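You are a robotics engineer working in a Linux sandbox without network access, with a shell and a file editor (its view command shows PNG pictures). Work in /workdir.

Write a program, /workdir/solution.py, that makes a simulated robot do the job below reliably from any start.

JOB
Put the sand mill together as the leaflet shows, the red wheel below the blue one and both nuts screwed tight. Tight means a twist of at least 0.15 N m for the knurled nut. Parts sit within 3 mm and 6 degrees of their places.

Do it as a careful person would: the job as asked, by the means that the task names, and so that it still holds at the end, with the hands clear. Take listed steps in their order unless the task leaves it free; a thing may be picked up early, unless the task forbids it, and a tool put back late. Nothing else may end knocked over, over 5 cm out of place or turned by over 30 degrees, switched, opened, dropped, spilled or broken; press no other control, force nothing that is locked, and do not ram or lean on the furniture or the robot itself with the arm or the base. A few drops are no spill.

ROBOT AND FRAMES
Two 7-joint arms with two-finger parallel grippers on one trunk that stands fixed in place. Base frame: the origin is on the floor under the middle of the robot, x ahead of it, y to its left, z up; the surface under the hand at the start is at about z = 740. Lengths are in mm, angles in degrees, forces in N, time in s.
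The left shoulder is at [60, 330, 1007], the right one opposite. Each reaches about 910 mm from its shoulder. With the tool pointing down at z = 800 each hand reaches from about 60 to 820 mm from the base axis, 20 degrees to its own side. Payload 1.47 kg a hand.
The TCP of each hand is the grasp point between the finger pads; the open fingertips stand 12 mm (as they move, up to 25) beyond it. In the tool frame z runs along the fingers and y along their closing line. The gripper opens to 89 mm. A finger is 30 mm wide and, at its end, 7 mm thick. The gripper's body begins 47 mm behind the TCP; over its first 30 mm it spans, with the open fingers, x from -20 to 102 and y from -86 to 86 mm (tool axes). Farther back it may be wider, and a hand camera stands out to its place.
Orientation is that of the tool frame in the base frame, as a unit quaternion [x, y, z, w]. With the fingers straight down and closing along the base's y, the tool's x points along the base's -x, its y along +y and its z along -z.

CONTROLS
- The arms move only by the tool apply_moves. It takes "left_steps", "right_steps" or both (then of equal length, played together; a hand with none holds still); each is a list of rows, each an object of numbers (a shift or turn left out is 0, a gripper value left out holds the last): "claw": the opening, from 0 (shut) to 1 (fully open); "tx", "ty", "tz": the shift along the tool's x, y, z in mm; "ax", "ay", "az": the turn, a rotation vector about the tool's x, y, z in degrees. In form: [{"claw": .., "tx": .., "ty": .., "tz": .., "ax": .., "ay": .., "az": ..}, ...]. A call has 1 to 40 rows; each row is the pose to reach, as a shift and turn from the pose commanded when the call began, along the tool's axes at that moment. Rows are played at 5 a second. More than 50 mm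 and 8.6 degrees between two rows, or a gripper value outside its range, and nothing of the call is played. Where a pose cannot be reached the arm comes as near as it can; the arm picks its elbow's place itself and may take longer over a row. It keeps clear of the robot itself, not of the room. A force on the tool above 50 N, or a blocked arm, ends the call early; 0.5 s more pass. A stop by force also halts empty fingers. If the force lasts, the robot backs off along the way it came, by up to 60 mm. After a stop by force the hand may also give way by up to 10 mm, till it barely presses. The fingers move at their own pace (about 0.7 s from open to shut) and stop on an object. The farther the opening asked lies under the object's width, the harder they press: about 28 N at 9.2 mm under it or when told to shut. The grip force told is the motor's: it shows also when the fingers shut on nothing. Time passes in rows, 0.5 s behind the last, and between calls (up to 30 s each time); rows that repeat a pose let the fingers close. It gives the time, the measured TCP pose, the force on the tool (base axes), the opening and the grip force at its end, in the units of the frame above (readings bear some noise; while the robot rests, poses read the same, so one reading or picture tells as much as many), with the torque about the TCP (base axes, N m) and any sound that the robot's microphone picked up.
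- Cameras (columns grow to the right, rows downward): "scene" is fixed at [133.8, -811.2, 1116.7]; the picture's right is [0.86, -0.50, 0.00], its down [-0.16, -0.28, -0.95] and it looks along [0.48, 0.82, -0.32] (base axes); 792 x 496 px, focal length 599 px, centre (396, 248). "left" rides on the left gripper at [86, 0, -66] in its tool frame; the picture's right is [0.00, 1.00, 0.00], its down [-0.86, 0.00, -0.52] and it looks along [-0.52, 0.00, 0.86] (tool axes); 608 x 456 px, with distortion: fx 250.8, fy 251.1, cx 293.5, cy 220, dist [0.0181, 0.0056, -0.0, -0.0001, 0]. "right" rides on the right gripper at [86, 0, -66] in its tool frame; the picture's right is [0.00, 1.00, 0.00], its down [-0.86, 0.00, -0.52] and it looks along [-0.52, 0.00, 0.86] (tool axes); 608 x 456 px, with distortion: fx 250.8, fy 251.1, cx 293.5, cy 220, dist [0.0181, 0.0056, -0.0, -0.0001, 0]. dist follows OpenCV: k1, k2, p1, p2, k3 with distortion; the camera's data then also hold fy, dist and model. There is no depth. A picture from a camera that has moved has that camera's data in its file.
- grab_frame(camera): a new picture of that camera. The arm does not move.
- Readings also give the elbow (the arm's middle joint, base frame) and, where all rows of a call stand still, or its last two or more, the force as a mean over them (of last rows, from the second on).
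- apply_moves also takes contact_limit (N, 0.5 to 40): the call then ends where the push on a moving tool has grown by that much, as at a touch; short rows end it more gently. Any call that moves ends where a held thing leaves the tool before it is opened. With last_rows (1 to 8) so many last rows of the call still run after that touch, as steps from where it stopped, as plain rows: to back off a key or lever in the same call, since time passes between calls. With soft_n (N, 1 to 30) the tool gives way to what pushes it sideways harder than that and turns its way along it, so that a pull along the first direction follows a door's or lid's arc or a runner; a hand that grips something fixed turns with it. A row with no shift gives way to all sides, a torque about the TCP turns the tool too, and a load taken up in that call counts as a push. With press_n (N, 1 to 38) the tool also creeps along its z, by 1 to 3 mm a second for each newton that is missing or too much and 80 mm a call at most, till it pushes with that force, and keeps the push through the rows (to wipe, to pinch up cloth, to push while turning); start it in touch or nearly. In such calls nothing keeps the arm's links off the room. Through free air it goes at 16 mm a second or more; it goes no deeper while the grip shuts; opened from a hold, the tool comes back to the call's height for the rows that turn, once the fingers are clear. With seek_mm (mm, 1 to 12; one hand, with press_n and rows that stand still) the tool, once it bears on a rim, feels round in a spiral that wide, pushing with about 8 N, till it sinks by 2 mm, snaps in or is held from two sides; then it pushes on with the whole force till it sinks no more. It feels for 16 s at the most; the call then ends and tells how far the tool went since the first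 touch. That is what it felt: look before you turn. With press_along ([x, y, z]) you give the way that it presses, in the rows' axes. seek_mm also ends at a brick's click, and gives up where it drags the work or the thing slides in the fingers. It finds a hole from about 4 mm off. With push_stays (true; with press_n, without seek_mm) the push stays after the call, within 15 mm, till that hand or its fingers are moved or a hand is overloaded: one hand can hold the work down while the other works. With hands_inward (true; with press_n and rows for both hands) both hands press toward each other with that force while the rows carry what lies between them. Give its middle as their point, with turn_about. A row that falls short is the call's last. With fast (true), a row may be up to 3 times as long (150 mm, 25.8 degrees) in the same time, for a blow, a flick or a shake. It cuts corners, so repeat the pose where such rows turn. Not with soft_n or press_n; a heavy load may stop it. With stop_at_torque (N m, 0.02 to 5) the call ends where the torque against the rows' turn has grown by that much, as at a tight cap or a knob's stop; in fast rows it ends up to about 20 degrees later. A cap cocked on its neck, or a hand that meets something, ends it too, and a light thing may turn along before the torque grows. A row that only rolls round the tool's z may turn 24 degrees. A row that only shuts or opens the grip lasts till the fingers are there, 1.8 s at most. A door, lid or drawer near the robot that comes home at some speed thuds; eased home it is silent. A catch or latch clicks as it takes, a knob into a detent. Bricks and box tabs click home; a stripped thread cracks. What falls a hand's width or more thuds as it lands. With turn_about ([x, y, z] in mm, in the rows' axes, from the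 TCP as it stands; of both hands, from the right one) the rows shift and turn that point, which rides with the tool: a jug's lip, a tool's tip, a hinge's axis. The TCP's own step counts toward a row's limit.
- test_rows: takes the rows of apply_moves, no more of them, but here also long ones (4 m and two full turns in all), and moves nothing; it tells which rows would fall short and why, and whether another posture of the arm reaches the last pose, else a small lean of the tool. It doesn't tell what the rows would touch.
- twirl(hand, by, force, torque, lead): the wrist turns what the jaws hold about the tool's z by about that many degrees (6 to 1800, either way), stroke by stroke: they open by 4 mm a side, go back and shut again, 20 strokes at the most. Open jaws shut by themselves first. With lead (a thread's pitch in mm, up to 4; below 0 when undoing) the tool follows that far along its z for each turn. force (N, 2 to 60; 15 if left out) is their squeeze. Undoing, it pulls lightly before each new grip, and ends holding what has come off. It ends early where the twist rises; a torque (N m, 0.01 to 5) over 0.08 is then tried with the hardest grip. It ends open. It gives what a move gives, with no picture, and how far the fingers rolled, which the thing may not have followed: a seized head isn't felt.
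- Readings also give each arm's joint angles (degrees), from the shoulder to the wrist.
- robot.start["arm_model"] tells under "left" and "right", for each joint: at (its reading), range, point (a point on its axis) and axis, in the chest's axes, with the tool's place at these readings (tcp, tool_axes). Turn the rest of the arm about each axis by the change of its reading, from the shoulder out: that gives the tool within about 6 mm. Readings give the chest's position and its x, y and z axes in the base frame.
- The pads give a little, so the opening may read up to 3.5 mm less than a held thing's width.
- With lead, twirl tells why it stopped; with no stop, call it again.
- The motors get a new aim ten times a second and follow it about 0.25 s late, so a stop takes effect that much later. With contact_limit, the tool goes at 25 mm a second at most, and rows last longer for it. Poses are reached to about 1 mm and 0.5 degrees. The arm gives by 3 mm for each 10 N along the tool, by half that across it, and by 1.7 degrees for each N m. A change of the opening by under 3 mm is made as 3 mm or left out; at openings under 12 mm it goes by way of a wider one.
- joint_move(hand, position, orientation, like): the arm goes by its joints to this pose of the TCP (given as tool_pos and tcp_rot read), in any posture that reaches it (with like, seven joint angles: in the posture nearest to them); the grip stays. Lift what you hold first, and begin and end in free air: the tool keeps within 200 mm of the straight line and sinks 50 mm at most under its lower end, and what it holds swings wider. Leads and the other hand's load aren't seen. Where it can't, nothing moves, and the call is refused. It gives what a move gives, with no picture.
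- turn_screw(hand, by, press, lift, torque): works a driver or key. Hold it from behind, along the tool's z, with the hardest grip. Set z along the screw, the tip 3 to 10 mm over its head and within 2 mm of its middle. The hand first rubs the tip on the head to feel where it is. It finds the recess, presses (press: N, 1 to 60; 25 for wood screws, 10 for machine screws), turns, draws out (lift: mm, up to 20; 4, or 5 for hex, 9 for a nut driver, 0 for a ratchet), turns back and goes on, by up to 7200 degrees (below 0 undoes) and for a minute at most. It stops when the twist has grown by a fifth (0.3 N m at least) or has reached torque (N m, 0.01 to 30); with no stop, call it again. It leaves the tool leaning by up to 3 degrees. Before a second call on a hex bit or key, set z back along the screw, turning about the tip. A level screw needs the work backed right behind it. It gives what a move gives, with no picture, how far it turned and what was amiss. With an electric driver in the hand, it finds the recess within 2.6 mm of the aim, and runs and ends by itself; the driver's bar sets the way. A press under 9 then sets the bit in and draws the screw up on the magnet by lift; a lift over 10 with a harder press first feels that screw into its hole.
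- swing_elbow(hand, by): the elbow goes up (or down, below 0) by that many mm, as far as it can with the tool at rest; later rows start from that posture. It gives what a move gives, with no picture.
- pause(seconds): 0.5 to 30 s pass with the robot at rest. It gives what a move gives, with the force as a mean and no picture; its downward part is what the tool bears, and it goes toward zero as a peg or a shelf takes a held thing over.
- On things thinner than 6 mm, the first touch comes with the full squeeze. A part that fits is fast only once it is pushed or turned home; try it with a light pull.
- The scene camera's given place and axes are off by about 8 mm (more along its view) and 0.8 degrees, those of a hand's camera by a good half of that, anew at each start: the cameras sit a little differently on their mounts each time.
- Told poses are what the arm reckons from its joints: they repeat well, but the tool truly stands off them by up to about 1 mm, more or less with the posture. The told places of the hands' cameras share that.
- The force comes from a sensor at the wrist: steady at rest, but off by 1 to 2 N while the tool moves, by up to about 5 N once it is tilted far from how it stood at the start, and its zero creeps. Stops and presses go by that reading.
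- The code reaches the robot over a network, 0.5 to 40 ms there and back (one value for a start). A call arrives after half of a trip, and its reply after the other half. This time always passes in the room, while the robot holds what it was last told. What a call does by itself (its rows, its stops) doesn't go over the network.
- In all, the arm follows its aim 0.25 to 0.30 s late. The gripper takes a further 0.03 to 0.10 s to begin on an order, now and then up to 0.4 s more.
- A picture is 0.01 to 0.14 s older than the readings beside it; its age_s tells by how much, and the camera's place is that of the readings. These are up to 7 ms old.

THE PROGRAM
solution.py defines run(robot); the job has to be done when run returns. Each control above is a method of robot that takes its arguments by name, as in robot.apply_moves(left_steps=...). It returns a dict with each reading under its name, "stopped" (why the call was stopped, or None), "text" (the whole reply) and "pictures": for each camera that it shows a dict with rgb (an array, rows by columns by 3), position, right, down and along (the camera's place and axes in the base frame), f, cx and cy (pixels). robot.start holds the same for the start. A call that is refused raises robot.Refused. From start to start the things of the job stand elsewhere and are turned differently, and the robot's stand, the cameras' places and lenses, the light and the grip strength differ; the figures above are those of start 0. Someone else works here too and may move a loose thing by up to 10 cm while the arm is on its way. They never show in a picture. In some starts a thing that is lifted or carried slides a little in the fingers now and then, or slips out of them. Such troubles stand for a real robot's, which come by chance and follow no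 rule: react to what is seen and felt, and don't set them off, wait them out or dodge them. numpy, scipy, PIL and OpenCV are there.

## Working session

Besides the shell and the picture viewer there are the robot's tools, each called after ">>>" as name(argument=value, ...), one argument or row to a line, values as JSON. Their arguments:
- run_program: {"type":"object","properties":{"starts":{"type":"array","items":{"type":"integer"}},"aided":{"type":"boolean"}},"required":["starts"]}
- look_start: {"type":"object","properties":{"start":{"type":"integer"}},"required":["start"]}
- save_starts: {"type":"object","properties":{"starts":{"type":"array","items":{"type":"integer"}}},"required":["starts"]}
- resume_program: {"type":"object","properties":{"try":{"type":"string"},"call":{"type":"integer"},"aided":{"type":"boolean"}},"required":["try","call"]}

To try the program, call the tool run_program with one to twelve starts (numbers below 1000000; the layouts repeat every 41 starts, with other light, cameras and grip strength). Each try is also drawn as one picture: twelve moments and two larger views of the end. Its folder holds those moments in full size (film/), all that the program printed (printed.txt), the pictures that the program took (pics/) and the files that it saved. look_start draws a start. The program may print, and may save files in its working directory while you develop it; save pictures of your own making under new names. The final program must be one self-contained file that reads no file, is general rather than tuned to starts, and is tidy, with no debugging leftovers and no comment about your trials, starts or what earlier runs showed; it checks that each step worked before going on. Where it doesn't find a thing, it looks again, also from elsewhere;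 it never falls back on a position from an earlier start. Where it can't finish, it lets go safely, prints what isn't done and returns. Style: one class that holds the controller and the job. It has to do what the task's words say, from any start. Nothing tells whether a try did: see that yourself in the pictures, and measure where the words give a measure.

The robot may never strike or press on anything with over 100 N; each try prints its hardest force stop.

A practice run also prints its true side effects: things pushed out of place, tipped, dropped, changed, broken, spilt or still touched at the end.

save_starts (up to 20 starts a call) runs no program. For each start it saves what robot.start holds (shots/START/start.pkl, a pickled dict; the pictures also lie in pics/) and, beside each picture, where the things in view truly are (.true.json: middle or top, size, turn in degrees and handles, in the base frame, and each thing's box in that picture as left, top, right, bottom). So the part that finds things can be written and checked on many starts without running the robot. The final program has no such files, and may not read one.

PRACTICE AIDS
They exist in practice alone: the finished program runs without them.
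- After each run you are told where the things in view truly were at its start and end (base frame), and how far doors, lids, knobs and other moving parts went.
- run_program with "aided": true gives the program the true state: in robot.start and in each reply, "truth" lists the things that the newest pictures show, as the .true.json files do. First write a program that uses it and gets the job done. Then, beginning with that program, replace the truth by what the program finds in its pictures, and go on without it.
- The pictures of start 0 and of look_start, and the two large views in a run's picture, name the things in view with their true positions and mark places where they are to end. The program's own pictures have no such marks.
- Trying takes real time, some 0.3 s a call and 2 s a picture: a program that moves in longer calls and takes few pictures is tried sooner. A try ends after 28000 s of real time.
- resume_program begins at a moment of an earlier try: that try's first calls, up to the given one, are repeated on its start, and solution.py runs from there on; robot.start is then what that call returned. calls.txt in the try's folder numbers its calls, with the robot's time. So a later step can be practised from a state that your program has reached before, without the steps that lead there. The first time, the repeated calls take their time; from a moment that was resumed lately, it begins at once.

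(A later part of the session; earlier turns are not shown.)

>>> run_program(
  starts=[17,19,20,21,23,25,26,28],
)

```text
start 17: the program ran to its end; ended at 1233 s after 555 calls; force stops 0; side effects: none; picture: runs/027_start17/film.png
truly, at the start (base frame, mm): mill base middle [477.0, -106.0, 751.0], turned 4.0 degrees; catch tub middle [415.0, -290.0, 755.0], turned -12.0 degrees; mill side middle [592.0, 165.0, 847.0], turned -90.0 degrees; mill side middle [592.0, 95.0, 847.0], turned -90.0 degrees; paddle wheel middle [623.0, 248.0, 768.0], turned -38.0 degrees; paddle wheel middle [506.0, 253.0, 768.0], turned -72.0 degrees; mill bridge middle [511.0, -299.0, 763.0], turned -87.0 degrees; mill funnel middle [322.0, -460.0, 771.0], turned 2.0 degrees; mill sieve middle [454.0, -409.0, 750.0], turned -96.0 degrees; knurled nut middle [675.0, -324.0, 746.0], turned 80.0 degrees; knurled nut middle [462.0, -522.0, 746.0], turned 98.0 degrees
truly, at the end (base frame, mm): mill base middle [473.0, -115.0, 751.0], turned -1.0 degrees; catch tub middle [473.0, -126.0, 772.0], turned 89.0 degrees; mill side middle [515.0, -117.0, 848.0], turned -1.0 degrees; mill side middle [432.0, -115.0, 848.0], turned -1.0 degrees; paddle wheel middle [474.0, -145.0, 824.0], turned -1.0 degrees; paddle wheel middle [475.0, -102.0, 884.0], turned 179.0 degrees; mill bridge middle [474.0, -98.0, 932.0], turned -2.0 degrees; mill funnel middle [322.0, -460.0, 771.0], turned 2.0 degrees; mill sieve middle [454.0, -410.0, 750.0], turned -97.0 degrees; knurled nut middle [433.0, -78.0, 943.0], turned 137.0 degrees; knurled nut middle [456.0, -357.0, 746.0], turned 91.0 degrees
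DROP tub [ 460. -203.  831.] Setback: the tub fell
DROP red wheel [601.  58. 874.] Setback: the red wheel fell
DROP blue wheel [527.  39. 946.] Setback: the blue wheel fell
DROP bridge [ 517. -227.  892.] Setback: the bridge fell
DROP nut 1 [ 609. -199.  894.] Setback: the nut 1 fell
DROP nut 2 [ 529. -419.  849.] Setback: the nut 2 fell
Setback: no hand could bring the nut 2 to its place
Setback: no hand could bring the nut 2 to its place
Setback: no hand could bring the nut 2 to its place
Setback: no hand could bring the nut 2 to its place
Setback: no hand could bring the nut 2 to its place
Setback: no hand could bring the nut 2 to its place
Not in place: nut 2, funnel, sieve
t 1233.2 cpu 205 pics 176

start 19: the program ran to its end; ended at 1072 s after 534 calls; force stops 0; side effects: none; picture: runs/027_start19/film.png
truly, at the start (base frame, mm): mill base middle [566.0, 60.0, 751.0], turned 111.0 degrees; catch tub middle [649.0, -183.0, 755.0], turned 149.0 degrees; mill side middle [592.0, 265.0, 847.0], turned -90.0 degrees; mill side middle [592.0, 195.0, 847.0], turned -90.0 degrees; paddle wheel middle [570.0, 364.0, 768.0], turned -56.0 degrees; paddle wheel middle [358.0, 73.0, 768.0], turned -15.0 degrees; mill bridge middle [517.0, -217.0, 763.0], turned -92.0 degrees; mill funnel middle [376.0, -125.0, 771.0], turned 13.0 degrees; mill sieve middle [624.0, -280.0, 750.0], turned 118.0 degrees; knurled nut middle [353.0, -211.0, 746.0], turned -111.0 degrees; knurled nut middle [481.0, -127.0, 746.0], turned -109.0 degrees
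truly, at the end (base frame, mm): 
DROP tub [612. -17. 832.] Setback: the tub fell
Setback: the tub isn't where it was
DROP red wheel [613. 220. 878.] Setback: the red wheel fell
DROP blue wheel [427.  83. 913.] Setback: the blue wheel fell
DROP bridge [567. -17. 998.] Setback: the bridge fell
DROP nut 1 [ 395. -185.  850.] Setback: the nut 1 fell
Setback: the nut 1 isn't where it was
Setback: no hand could bring the nut 1 to its place
Setback: no hand could bring the nut 1 to its place
Setback: no hand could bring the nut 1 to its place
Setback: no hand could bring the nut 1 to its place
Setback: no hand could bring the nut 1 to its place
Not in place: nut 1, nut 2, funnel, sieve
t 1071.5 cpu 215 pics 171

start 20: the program ran to its end; ended at 996 s after 508 calls; force stops 0; side effects: none; picture: runs/027_start20/film.png
truly, at the start (base frame, mm): mill base middle [583.0, 82.0, 751.0], turned 77.0 degrees; catch tub middle [698.0, -243.0, 755.0], turned 23.0 degrees; mill side middle [642.0, 365.0, 847.0], turned -90.0 degrees; mill side middle [642.0, 295.0, 847.0], turned -90.0 degrees; paddle wheel middle [387.0, 427.0, 768.0], turned 61.0 degrees; paddle wheel middle [569.0, 459.0, 768.0], turned 99.0 degrees; mill bridge middle [569.0, -100.0, 763.0], turned -92.0 degrees; mill funnel middle [421.0, 71.0, 771.0], turned 151.0 degrees; mill sieve middle [654.0, -114.0, 750.0], turned -88.0 degrees; knurled nut middle [563.0, 211.0, 746.0], turned 81.0 degrees; knurled nut middle [732.0, -24.0, 746.0], turned -89.0 degrees
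truly, at the end (base frame, mm): mill base middle [583.0, 82.0, 751.0], turned 77.0 degrees; catch tub middle [592.0, 80.0, 772.0], turned 77.0 degrees; mill side middle [593.0, 122.0, 847.0], turned 77.0 degrees; mill side middle [574.0, 42.0, 847.0], turned 77.0 degrees; paddle wheel middle [612.0, 75.0, 824.0], turned 76.0 degrees; paddle wheel middle [571.0, 85.0, 884.0], turned 76.0 degrees; mill bridge middle [566.0, 87.0, 932.0], turned 77.0 degrees; mill funnel middle [421.0, 71.0, 771.0], turned 151.0 degrees; mill sieve middle [683.0, -132.0, 750.0], turned -91.0 degrees; knurled nut middle [563.0, 211.0, 746.0], turned 81.0 degrees; knurled nut middle [514.0, -7.0, 746.0], turned 156.0 degrees
DROP tub [655. -40. 829.] Setback: the tub fell
DROP red wheel [546. 318. 899.] Setback: the red wheel fell
DROP blue wheel [609. 289. 927.] Setback: the blue wheel fell
DROP bridge [582.  16. 994.] Setback: the bridge fell
Setback: no hand could bring the bridge to its place
DROP nut 1 [500.   7. 958.] Setback: the nut 1 fell
Setback: no hand could bring the nut 1 to its place
Setback: no hand could bring the nut 1 to its place
Setback: no hand could bring the nut 1 to its place
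Setback: no hand could bring the nut 1 to its place
Setback: no hand could bring the nut 1 to its place
Setback: no hand could bring the nut 1 to its place
Not in place: nut 1, nut 2, funnel, sieve
t 995.7 cpu 196 pics 169

start 21: the program ran to its end; ended at 905 s after 447 calls; force stops 0; side effects: none; picture: runs/027_start21/film.png
truly, at the start (base frame, mm): mill base middle [555.0, 74.0, 751.0], turned -60.0 degrees; catch tub middle [381.0, -159.0, 755.0], turned 11.0 degrees; mill side middle [592.0, 315.0, 847.0], turned -90.0 degrees; mill side middle [592.0, 245.0, 847.0], turned -90.0 degrees; paddle wheel middle [540.0, 406.0, 768.0], turned 111.0 degrees; paddle wheel middle [403.0, 136.0, 768.0], turned -83.0 degrees; mill bridge middle [520.0, -160.0, 763.0], turned -87.0 degrees; mill funnel middle [650.0, -256.0, 771.0], turned 9.0 degrees; mill sieve middle [373.0, -18.0, 750.0], turned 49.0 degrees; knurled nut middle [634.0, -74.0, 746.0], turned 75.0 degrees; knurled nut middle [608.0, -146.0, 746.0], turned 49.0 degrees
truly, at the end (base frame, mm): mill base middle [555.0, 74.0, 751.0], turned -60.0 degrees; catch tub middle [546.0, 68.0, 772.0], turned 121.0 degrees; mill side middle [576.0, 38.0, 847.0], turned -60.0 degrees; mill side middle [534.0, 109.0, 847.0], turned -60.0 degrees; paddle wheel middle [530.0, 58.0, 824.0], turned 121.0 degrees; paddle wheel middle [567.0, 80.0, 884.0], turned -59.0 degrees; mill bridge middle [570.0, 82.0, 932.0], turned -60.0 degrees; mill funnel middle [650.0, -256.0, 771.0], turned 9.0 degrees; mill sieve middle [373.0, -19.0, 750.0], turned 49.0 degrees; knurled nut middle [634.0, -74.0, 746.0], turned 75.0 degrees; knurled nut middle [608.0, -146.0, 746.0], turned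 49.0 degrees
DROP tub [478. -53. 821.] Setback: the tub fell
DROP red wheel [560. 323. 862.] Setback: the red wheel fell
DROP blue wheel [454. 117. 907.] Setback: the blue wheel fell
DROP bridge [564. -56. 904.] Setback: the bridge fell
Setback: no hand could bring the nut 1 to its place
Setback: no hand could bring the nut 1 to its place
Setback: no hand could bring the nut 1 to its place
Setback: no hand could bring the nut 1 to its place
Setback: no hand could bring the nut 1 to its place
Setback: no hand could bring the nut 1 to its place
Setback: no hand could bring the nut 1 to its place
Not in place: nut 1, nut 2, funnel, sieve
t 904.6 cpu 187 pics 154

start 23: the program ran to its end; ended at 833 s after 442 calls; force stops 0; side effects: mill low on the floor; picture: runs/027_start23/film.png
truly, at the start (base frame, mm): mill base middle [644.0, -40.0, 751.0], turned -94.0 degrees; catch tub middle [685.0, -247.0, 755.0], turned 153.0 degrees; mill side middle [642.0, 165.0, 847.0], turned -90.0 degrees; mill side middle [642.0, 95.0, 847.0], turned -90.0 degrees; paddle wheel middle [461.0, -27.0, 768.0], turned 25.0 degrees; paddle wheel middle [394.0, 213.0, 768.0], turned -131.0 degrees; mill bridge middle [570.0, -310.0, 763.0], turned -87.0 degrees; mill funnel middle [589.0, -200.0, 771.0], turned 127.0 degrees; mill sieve middle [443.0, -510.0, 750.0], turned -73.0 degrees; knurled nut middle [479.0, -175.0, 746.0], turned -22.0 degrees; knurled nut middle [679.0, -168.0, 746.0], turned 135.0 degrees
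truly, at the end (base frame, mm): mill base middle [583.0, -31.0, 751.0], turned -94.0 degrees; mill side middle [579.0, -72.0, 847.0], turned -94.0 degrees; mill side middle [585.0, 11.0, 847.0], turned -95.0 degrees; paddle wheel middle [398.0, -257.0, 28.0], turned -130.0 degrees; paddle wheel middle [394.0, 213.0, 768.0], turned -131.0 degrees; mill bridge middle [570.0, -310.0, 763.0], turned -87.0 degrees; mill funnel middle [596.0, -205.0, 771.0], turned 158.0 degrees; mill sieve middle [443.0, -510.0, 750.0], turned -73.0 degrees; knurled nut middle [479.0, -175.0, 746.0], turned -22.0 degrees; knurled nut middle [679.0, -168.0, 746.0], turned 135.0 degrees
DROP tub [620. -99. 829.] Setback: the tub fell
DROP red wheel [504. -27. 921.] Setback: the red wheel fell
Setback: the red wheel can't be found
Setback: the red wheel can't be found
Setback: the red wheel can't be found
Setback: the red wheel can't be found
Setback: the red wheel can't be found
Setback: the red wheel can't be found
Not in place: red wheel, blue wheel, bridge, nut 1, nut 2, funnel, sieve
t 832.9 cpu 155 pics 167

start 25: the program ran to its end; ended at 984 s after 504 calls; force stops 0; side effects: none; picture: runs/027_start25/film.png
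truly, at the start (base frame, mm): mill base middle [569.0, -58.0, 751.0], turned 180.0 degrees; catch tub middle [686.0, -361.0, 755.0], turned 90.0 degrees; mill side middle [592.0, 165.0, 847.0], turned -90.0 degrees; mill side middle [592.0, 95.0, 847.0], turned -90.0 degrees; paddle wheel middle [341.0, 26.0, 768.0], turned 91.0 degrees; paddle wheel middle [642.0, 248.0, 768.0], turned 71.0 degrees; mill bridge middle [526.0, -303.0, 763.0], turned -91.0 degrees; mill funnel middle [612.0, -489.0, 771.0], turned -95.0 degrees; mill sieve middle [422.0, -378.0, 750.0], turned 11.0 degrees; knurled nut middle [613.0, -340.0, 746.0], turned -105.0 degrees; knurled nut middle [702.0, -44.0, 746.0], turned -179.0 degrees
truly, at the end (base frame, mm): 
DROP tub [ 669. -248.  811.] Setback: the tub fell
Setback: something is in the way of the right hand
DROP red wheel [453.  25. 878.] Setback: the red wheel fell
DROP blue wheel [631.  71. 937.] Setback: the blue wheel fell
DROP bridge [ 555. -251.  860.] Setback: the bridge fell
DROP nut 1 [ 638. -210.  903.] Setback: the nut 1 fell
Setback: no hand could bring the nut 1 to its place
Setback: no hand could bring the nut 1 to its place
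Setback: no hand could bring the nut 1 to its place
Setback: no hand could bring the nut 1 to its place
Setback: no hand could bring the nut 1 to its place
Setback: no hand could bring the nut 1 to its place
Not in place: nut 1, nut 2, funnel, sieve
t 984.0 cpu 181 pics 170

start 26: the program ran to its end; ended at 978 s after 512 calls; force stops 0; side effects: none; picture: runs/027_start26/film.png
truly, at the start (base frame, mm): mill base middle [434.0, -9.0, 751.0], turned -92.0 degrees; catch tub middle [316.0, -498.0, 755.0], turned 45.0 degrees; mill side middle [542.0, 215.0, 847.0], turned -90.0 degrees; mill side middle [542.0, 145.0, 847.0], turned -90.0 degrees; paddle wheel middle [294.0, 259.0, 768.0], turned -135.0 degrees; paddle wheel middle [623.0, -11.0, 768.0], turned 122.0 degrees; mill bridge middle [470.0, -260.0, 763.0], turned -87.0 degrees; mill funnel middle [558.0, -445.0, 771.0], turned -7.0 degrees; mill sieve middle [386.0, -204.0, 750.0], turned -94.0 degrees; knurled nut middle [392.0, -290.0, 746.0], turned 35.0 degrees; knurled nut middle [635.0, -384.0, 746.0], turned 151.0 degrees; leaflet middle [803.0, -67.0, 873.0], turned -87.0 degrees
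truly, at the end (base frame, mm): mill base middle [430.0, -12.0, 751.0], turned -92.0 degrees; catch tub middle [419.0, -13.0, 772.0], turned -2.0 degrees; mill side middle [428.0, -54.0, 847.0], turned -92.0 degrees; mill side middle [431.0, 29.0, 847.0], turned -92.0 degrees; paddle wheel middle [400.0, -12.0, 824.0], turned 88.0 degrees; paddle wheel middle [443.0, -14.0, 884.0], turned -92.0 degrees; mill bridge middle [448.0, -12.0, 932.0], turned -92.0 degrees; mill funnel middle [558.0, -445.0, 771.0], turned -7.0 degrees; mill sieve middle [386.0, -204.0, 750.0], turned -94.0 degrees; knurled nut middle [392.0, -290.0, 746.0], turned 35.0 degrees; knurled nut middle [669.0, -186.0, 746.0], turned 148.0 degrees
DROP tub [ 380. -442.  808.] Setback: the tub fell
DROP red wheel [354. 181. 884.] Setback: the red wheel fell
DROP blue wheel [ 512.  -22. 1003.] Setback: the blue wheel fell
DROP bridge [ 482. -221.  847.] Setback: the bridge fell
Setback: the nut 1 isn't between the pads
DROP nut 1 [ 640. -221.  856.] Setback: the nut 1 fell
Setback: no hand could bring the nut 1 to its place
Setback: no hand could bring the nut 1 to its place
Setback: no hand could bring the nut 1 to its place
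Setback: no hand could bring the nut 1 to its place
Setback: no hand could bring the nut 1 to its place
Not in place: nut 1, nut 2, funnel, sieve
t 978.1 cpu 160 pics 163

start 28: the program ran to its end; ended at 937 s after 482 calls; force stops 0; side effects: none; picture: runs/027_start28/film.png
truly, at the start (base frame, mm): mill base middle [487.0, 92.0, 751.0], turned 21.0 degrees; catch tub middle [621.0, -236.0, 755.0], turned -42.0 degrees; mill side middle [542.0, 315.0, 847.0], turned -90.0 degrees; mill side middle [542.0, 245.0, 847.0], turned -90.0 degrees; paddle wheel middle [287.0, 15.0, 768.0], turned 102.0 degrees; paddle wheel middle [316.0, 140.0, 768.0], turned 4.0 degrees; mill bridge middle [470.0, -160.0, 763.0], turned -87.0 degrees; mill funnel middle [521.0, -382.0, 771.0], turned -14.0 degrees; mill sieve middle [343.0, -183.0, 750.0], turned 118.0 degrees; knurled nut middle [446.0, -374.0, 746.0], turned -67.0 degrees; knurled nut middle [323.0, -112.0, 746.0], turned 106.0 degrees; leaflet middle [759.0, 155.0, 873.0], turned -95.0 degrees
truly, at the end (base frame, mm): 
DROP tub [556. -20. 814.] Setback: the tub fell
DROP red wheel [421.  23. 991.] Setback: the red wheel fell
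DROP blue wheel [343. 141. 906.] Setback: the blue wheel fell
DROP bridge [497. -77. 890.] Setback: the bridge fell
DROP nut 1 [ 526. -209.  871.] Setback: the nut 1 fell
Setback: no hand could bring the nut 1 to its place
Setback: no hand could bring the nut 1 to its place
Setback: no hand could bring the nut 1 to its place
Setback: no hand could bring the nut 1 to its place
Setback: no hand could bring the nut 1 to its place
Setback: no hand could bring the nut 1 to its place
Not in place: nut 1, nut 2, funnel, sieve
t 937.5 cpu 184 pics 159
```

```bash
cd /workdir; cat /tmp/rand.txt; for s in 17 19 20 21 25 26 28; do echo == $s; awk '/DROP nut|DROP bridge/{c=1} c' runs/027_start$s/log.txt | grep "DROP nut\|found nut\|rough nut\|close nut\|shove\|plan nut\|SETBACK" | cut -c1-150 | uniq | head -9; done
```

```text
done
== 17
SETBACK the bridge has slipped out of the fingers
plan nut 1 right 6.62 [ 675.86 -324.09  766.44 -165.36   71.02    0.1 ] [430.02 -76.6  963.87 179.92   5.24  -0.  ] True
plan nut 1 right 5.11 [ 674.65 -322.96  802.45  -73.07 -164.36   -0.17] [ 429.36  -76.27  963.77  -18.28 -179.02   -0.03] True
DROP nut 1
SETBACK the nut 1 has slipped out of the fingers
found nut 1 [ 610.02 -196.33  740.      0.      0.      1.87] 0.99
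plan nut 1 right 7.29 [ 610.02 -196.33  766.87 -178.05  -26.41    0.  ] [429.87 -76.66 963.87 179.93   5.02  -0.  ] True
plan nut 1 right 5.59 [ 610.16 -196.35  802.87 -142.43  109.99    0.01] [429.64 -76.72 963.91 179.93   5.02  -0.05] True
plan nut 2 right 6.88 [ 462.98 -522.29  765.63  178.43  -23.52   -0.06] [512.82 -71.84 963.87 179.92   5.25  -0.  ] True
== 19
SETBACK the bridge has slipped out of the fingers
plan nut 1 left 6.49 [ 352.31 -211.17  766.85  159.12  -84.06    0.08] [546.66   9.06 963.87 102.31 148.1   -0.  ] True
plan nut 1 left 5.08 [ 352.62 -211.26  802.85  160.87  -80.65    0.09] [546.67   9.   963.9  102.31 148.09  -0.01] True
DROP nut 1
SETBACK the nut 1 has slipped out of the fingers
found nut 1 [ 402.24 -154.45  740.     -0.      0.      0.1 ] 0.98
plan nut 1 right 8.6 [ 402.24 -154.45  766.87   68.74  166.36   -0.  ] [ 546.4     8.07  963.87 -147.93  102.54    0.  ] True
SETBACK the nut 1 isn't where it was
shove nut 1 right [ 22.5  -38.97   0.  ] [ 405.32 -168.35  770.28  -93.65 -111.6   -34.08]
== 20
SETBACK the bridge has slipped out of the fingers
shove bridge right [ 31.82 -31.82   0.  ] [ 651.12 -184.62  781.05 -169.14   61.56    0.  ]
SETBACK no hand could bring the bridge to its place
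plan nut 1 right 12.4 [ 730.9   -24.54  770.17 -154.57  -69.88  -27.12] [ 430.    188.9   770.5  -116.4  -116.4   -20.53] False
plan nut 1 right 11.45 [ 729.49  -23.74  806.16 -171.83  -28.45  -30.12] [ 441.08  -51.66  770.31  -81.07 -140.42  -14.25] False
plan nut 1 right 6.48 [440.   -50.   766.87 173.87  46.59  -0.  ] [537.51  50.67 963.87 141.17 111.67  -0.  ] True
plan nut 1 right 5.08 [441.01 -49.52 802.87  49.17 173.14   0.03] [ 537.44   50.89  963.92 -111.67  141.17    0.02] True
DROP nut 1
SETBACK the nut 1 has slipped out of the fingers
== 21
SETBACK the bridge has slipped out of the fingers
plan nut 1 left 8.34 [ 629.24  -77.02  770.49 -150.1   -42.62  -62.16] [ 365.07 -164.93  770.19 -140.78  -58.31  -58.31] False
SETBACK no hand could bring the nut 1 to its place
plan nut 1 left 9.27 [ 629.4   -77.05  770.6  -150.14  -42.54  -62.16] [ 365.07 -164.93  770.19 -140.78  -58.31  -58.31] False
SETBACK no hand could bring the nut 1 to its place
plan nut 1 right 8.45 [ 635.33  -80.35  770.68  -99.3  -101.92  -41.14] [ 690.    -66.98  770.19 -100.84 -100.84  -41.77] False
SETBACK no hand could bring the nut 1 to its place
plan nut 1 right 9.43 [ 637.17  -80.22  770.7   -84.53 -111.71  -35.04] [ 371.81 -166.74  770.19  -85.39 -111.28  -35.37] False
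SETBACK no hand could bring the nut 1 to its place
== 25
SETBACK the bridge has slipped out of the fingers
plan nut 1 right 6.42 [ 612.63 -339.62  767.05  175.49   39.94   -0.13] [ 610.66  -94.42  963.87 -180.      0.65    0.  ] True
plan nut 1 right 5.09 [ 613.44 -339.64  803.05   81.69 -160.36    0.01] [ 610.71  -94.34  963.89 -179.99    0.65    0.04] True
DROP nut 1
SETBACK the nut 1 has slipped out of the fingers
found nut 1 [ 632.31 -216.28  753.     -6.11  179.9    -0.  ] 0.85
plan nut 1 left 8.95 [ 625.35 -216.76  770.19 -164.84   -5.6   -68.28] [ 375.07 -134.93  770.19 -140.78  -58.31  -58.31] False
SETBACK no hand could bring the nut 1 to its place
plan nut 1 left 9.4 [ 625.44 -216.73  770.17 -164.97   -5.15  -68.31] [ 384.93  -35.07  770.19   52.38 -126.46   21.7 ] False
== 26
SETBACK the bridge has slipped out of the fingers
plan nut 1 right 6.27 [ 635.78 -383.37  767.53   84.42 -158.92    0.05] [ 468.36   29.28  963.87 -125.7   128.84    0.  ] True
SETBACK the nut 1 isn't between the pads
found nut 1 [ 657.71 -328.74  740.     -0.      0.     -1.71] 1.0
plan nut 1 right 7.15 [ 657.71 -328.74  766.87  179.98   -2.68   -0.  ] [ 467.57   27.94  963.87 -125.27  129.26    0.  ] True
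plan nut 1 right 5.75 [ 656.77 -329.49  802.86 -179.95    4.06   -0.01] [ 467.54   27.82  963.91 -125.25  129.24    0.04] True
DROP nut 1
SETBACK the nut 1 has slipped out of the fingers
found nut 1 [ 669.47 -186.15  753.     -8.94 -179.78   -0.  ] 0.84
== 28
SETBACK the bridge has slipped out of the fingers
plan nut 1 right 6.41 [ 445.81 -374.74  767.1  -179.57  -11.68    0.02] [435.38 110.12 963.87 176.9   33.27  -0.  ] True
plan nut 1 right 5.08 [ 446.63 -374.39  803.09 -179.59  -11.44   -0.  ] [435.45 110.13 963.92 176.9   33.26  -0.01] True
DROP nut 1
SETBACK the nut 1 has slipped out of the fingers
found nut 1 [504.81 -19.79 753.    -0.11 180.    -0.  ] 0.85
plan nut 1 right 9.62 [ 509.75  -24.71  770.19  -52.31 -126.49  -21.67] [313.96  13.49 770.19 151.23 -40.52  62.64] False
SETBACK no hand could bring the nut 1 to its place
plan nut 1 right 8.93 [ 508.24  -25.8   769.9   -69.23 -119.79  -28.66] [313.96  13.49 770.19 151.23 -40.52  62.64] False
```

```bash
cd /workdir && ls && wc -l src/*.py && cat build.sh && cat dev/x_drop.py
```

```text
build.sh
dev
pics
runs
shots
solution.py
src
src_020
src_021
src_024
start0
tools_truth.py
v
  259 src/10_geom.py
  137 src/15_arm.py
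  393 src/20_vision.py
  127 src/30_parts.py
  197 src/40_plans.py
  649 src/50_job.py
 1762 total
#!/bin/bash
# build.sh [final] : concatenates src into solution.py; "final" strips the lines marked "# dev"
cd /workdir
if [ "$1" = final ]; then cat src/*.py | grep -v '# dev$' > solution.py
else cat src/*.py dev/devrun.py $1 > solution.py; fi
python -c "import ast;ast.parse(open('/workdir/solution.py').read())" && wc -l solution.py
DROP=("tub","red wheel","blue wheel","bridge","nut 1","nut 2","funnel","sieve")
def dev_main(m):
    """lets go of each part once in mid-carry"""
    rng=np.random.default_rng(int(abs(m.state["left_tool_pos"][0]*10))+7); done=set(); mount=m.mount
    def dropping(leg):
        name,hand,hold=m.held.name,m.held.hand,m.held.hold
        if name in DROP and name not in done:
            done.add(name)
            a,b=m.aim[hand],raised(leg.end@hold.tool,m.kind(name).entry+LIFT); f=rng.uniform(0.15,0.75)
            q=np.array(m.state[hand+"_joint angles"])*(1-f)+f*inverse(m.arms[hand],b[None])[0][0]
            T=forward(m.arms[hand],q[None])[0][0]
            balls=np.vstack([gripper(m.opening(hand)),np.c_[put(inv(hold.tool),m.kind(name).form.cloud),np.ones(len(m.kind(name).form.cloud))]])
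            while (clearance(put(T,balls[:,:3]),m.obstacles(),80.)-balls[:,3]).min()<20: T=raised(T,15)
            try: m.travel(hand,T)
            except RuntimeError: pass
            print("DROP",name,np.round(m.aim[hand][:3,3]),end=" ")
            log("DROP",name)
            m.jaws(hand,hold.width+4); m.jaws(hand,hold.width-11)
        mount(leg)
    m.mount=dropping
    import builtins
    globals()["print"]=lambda *a,**k: builtins.print(*[str(x).replace("has slipped out of the fingers","fell") for x in a],**k)
    m.build()
```

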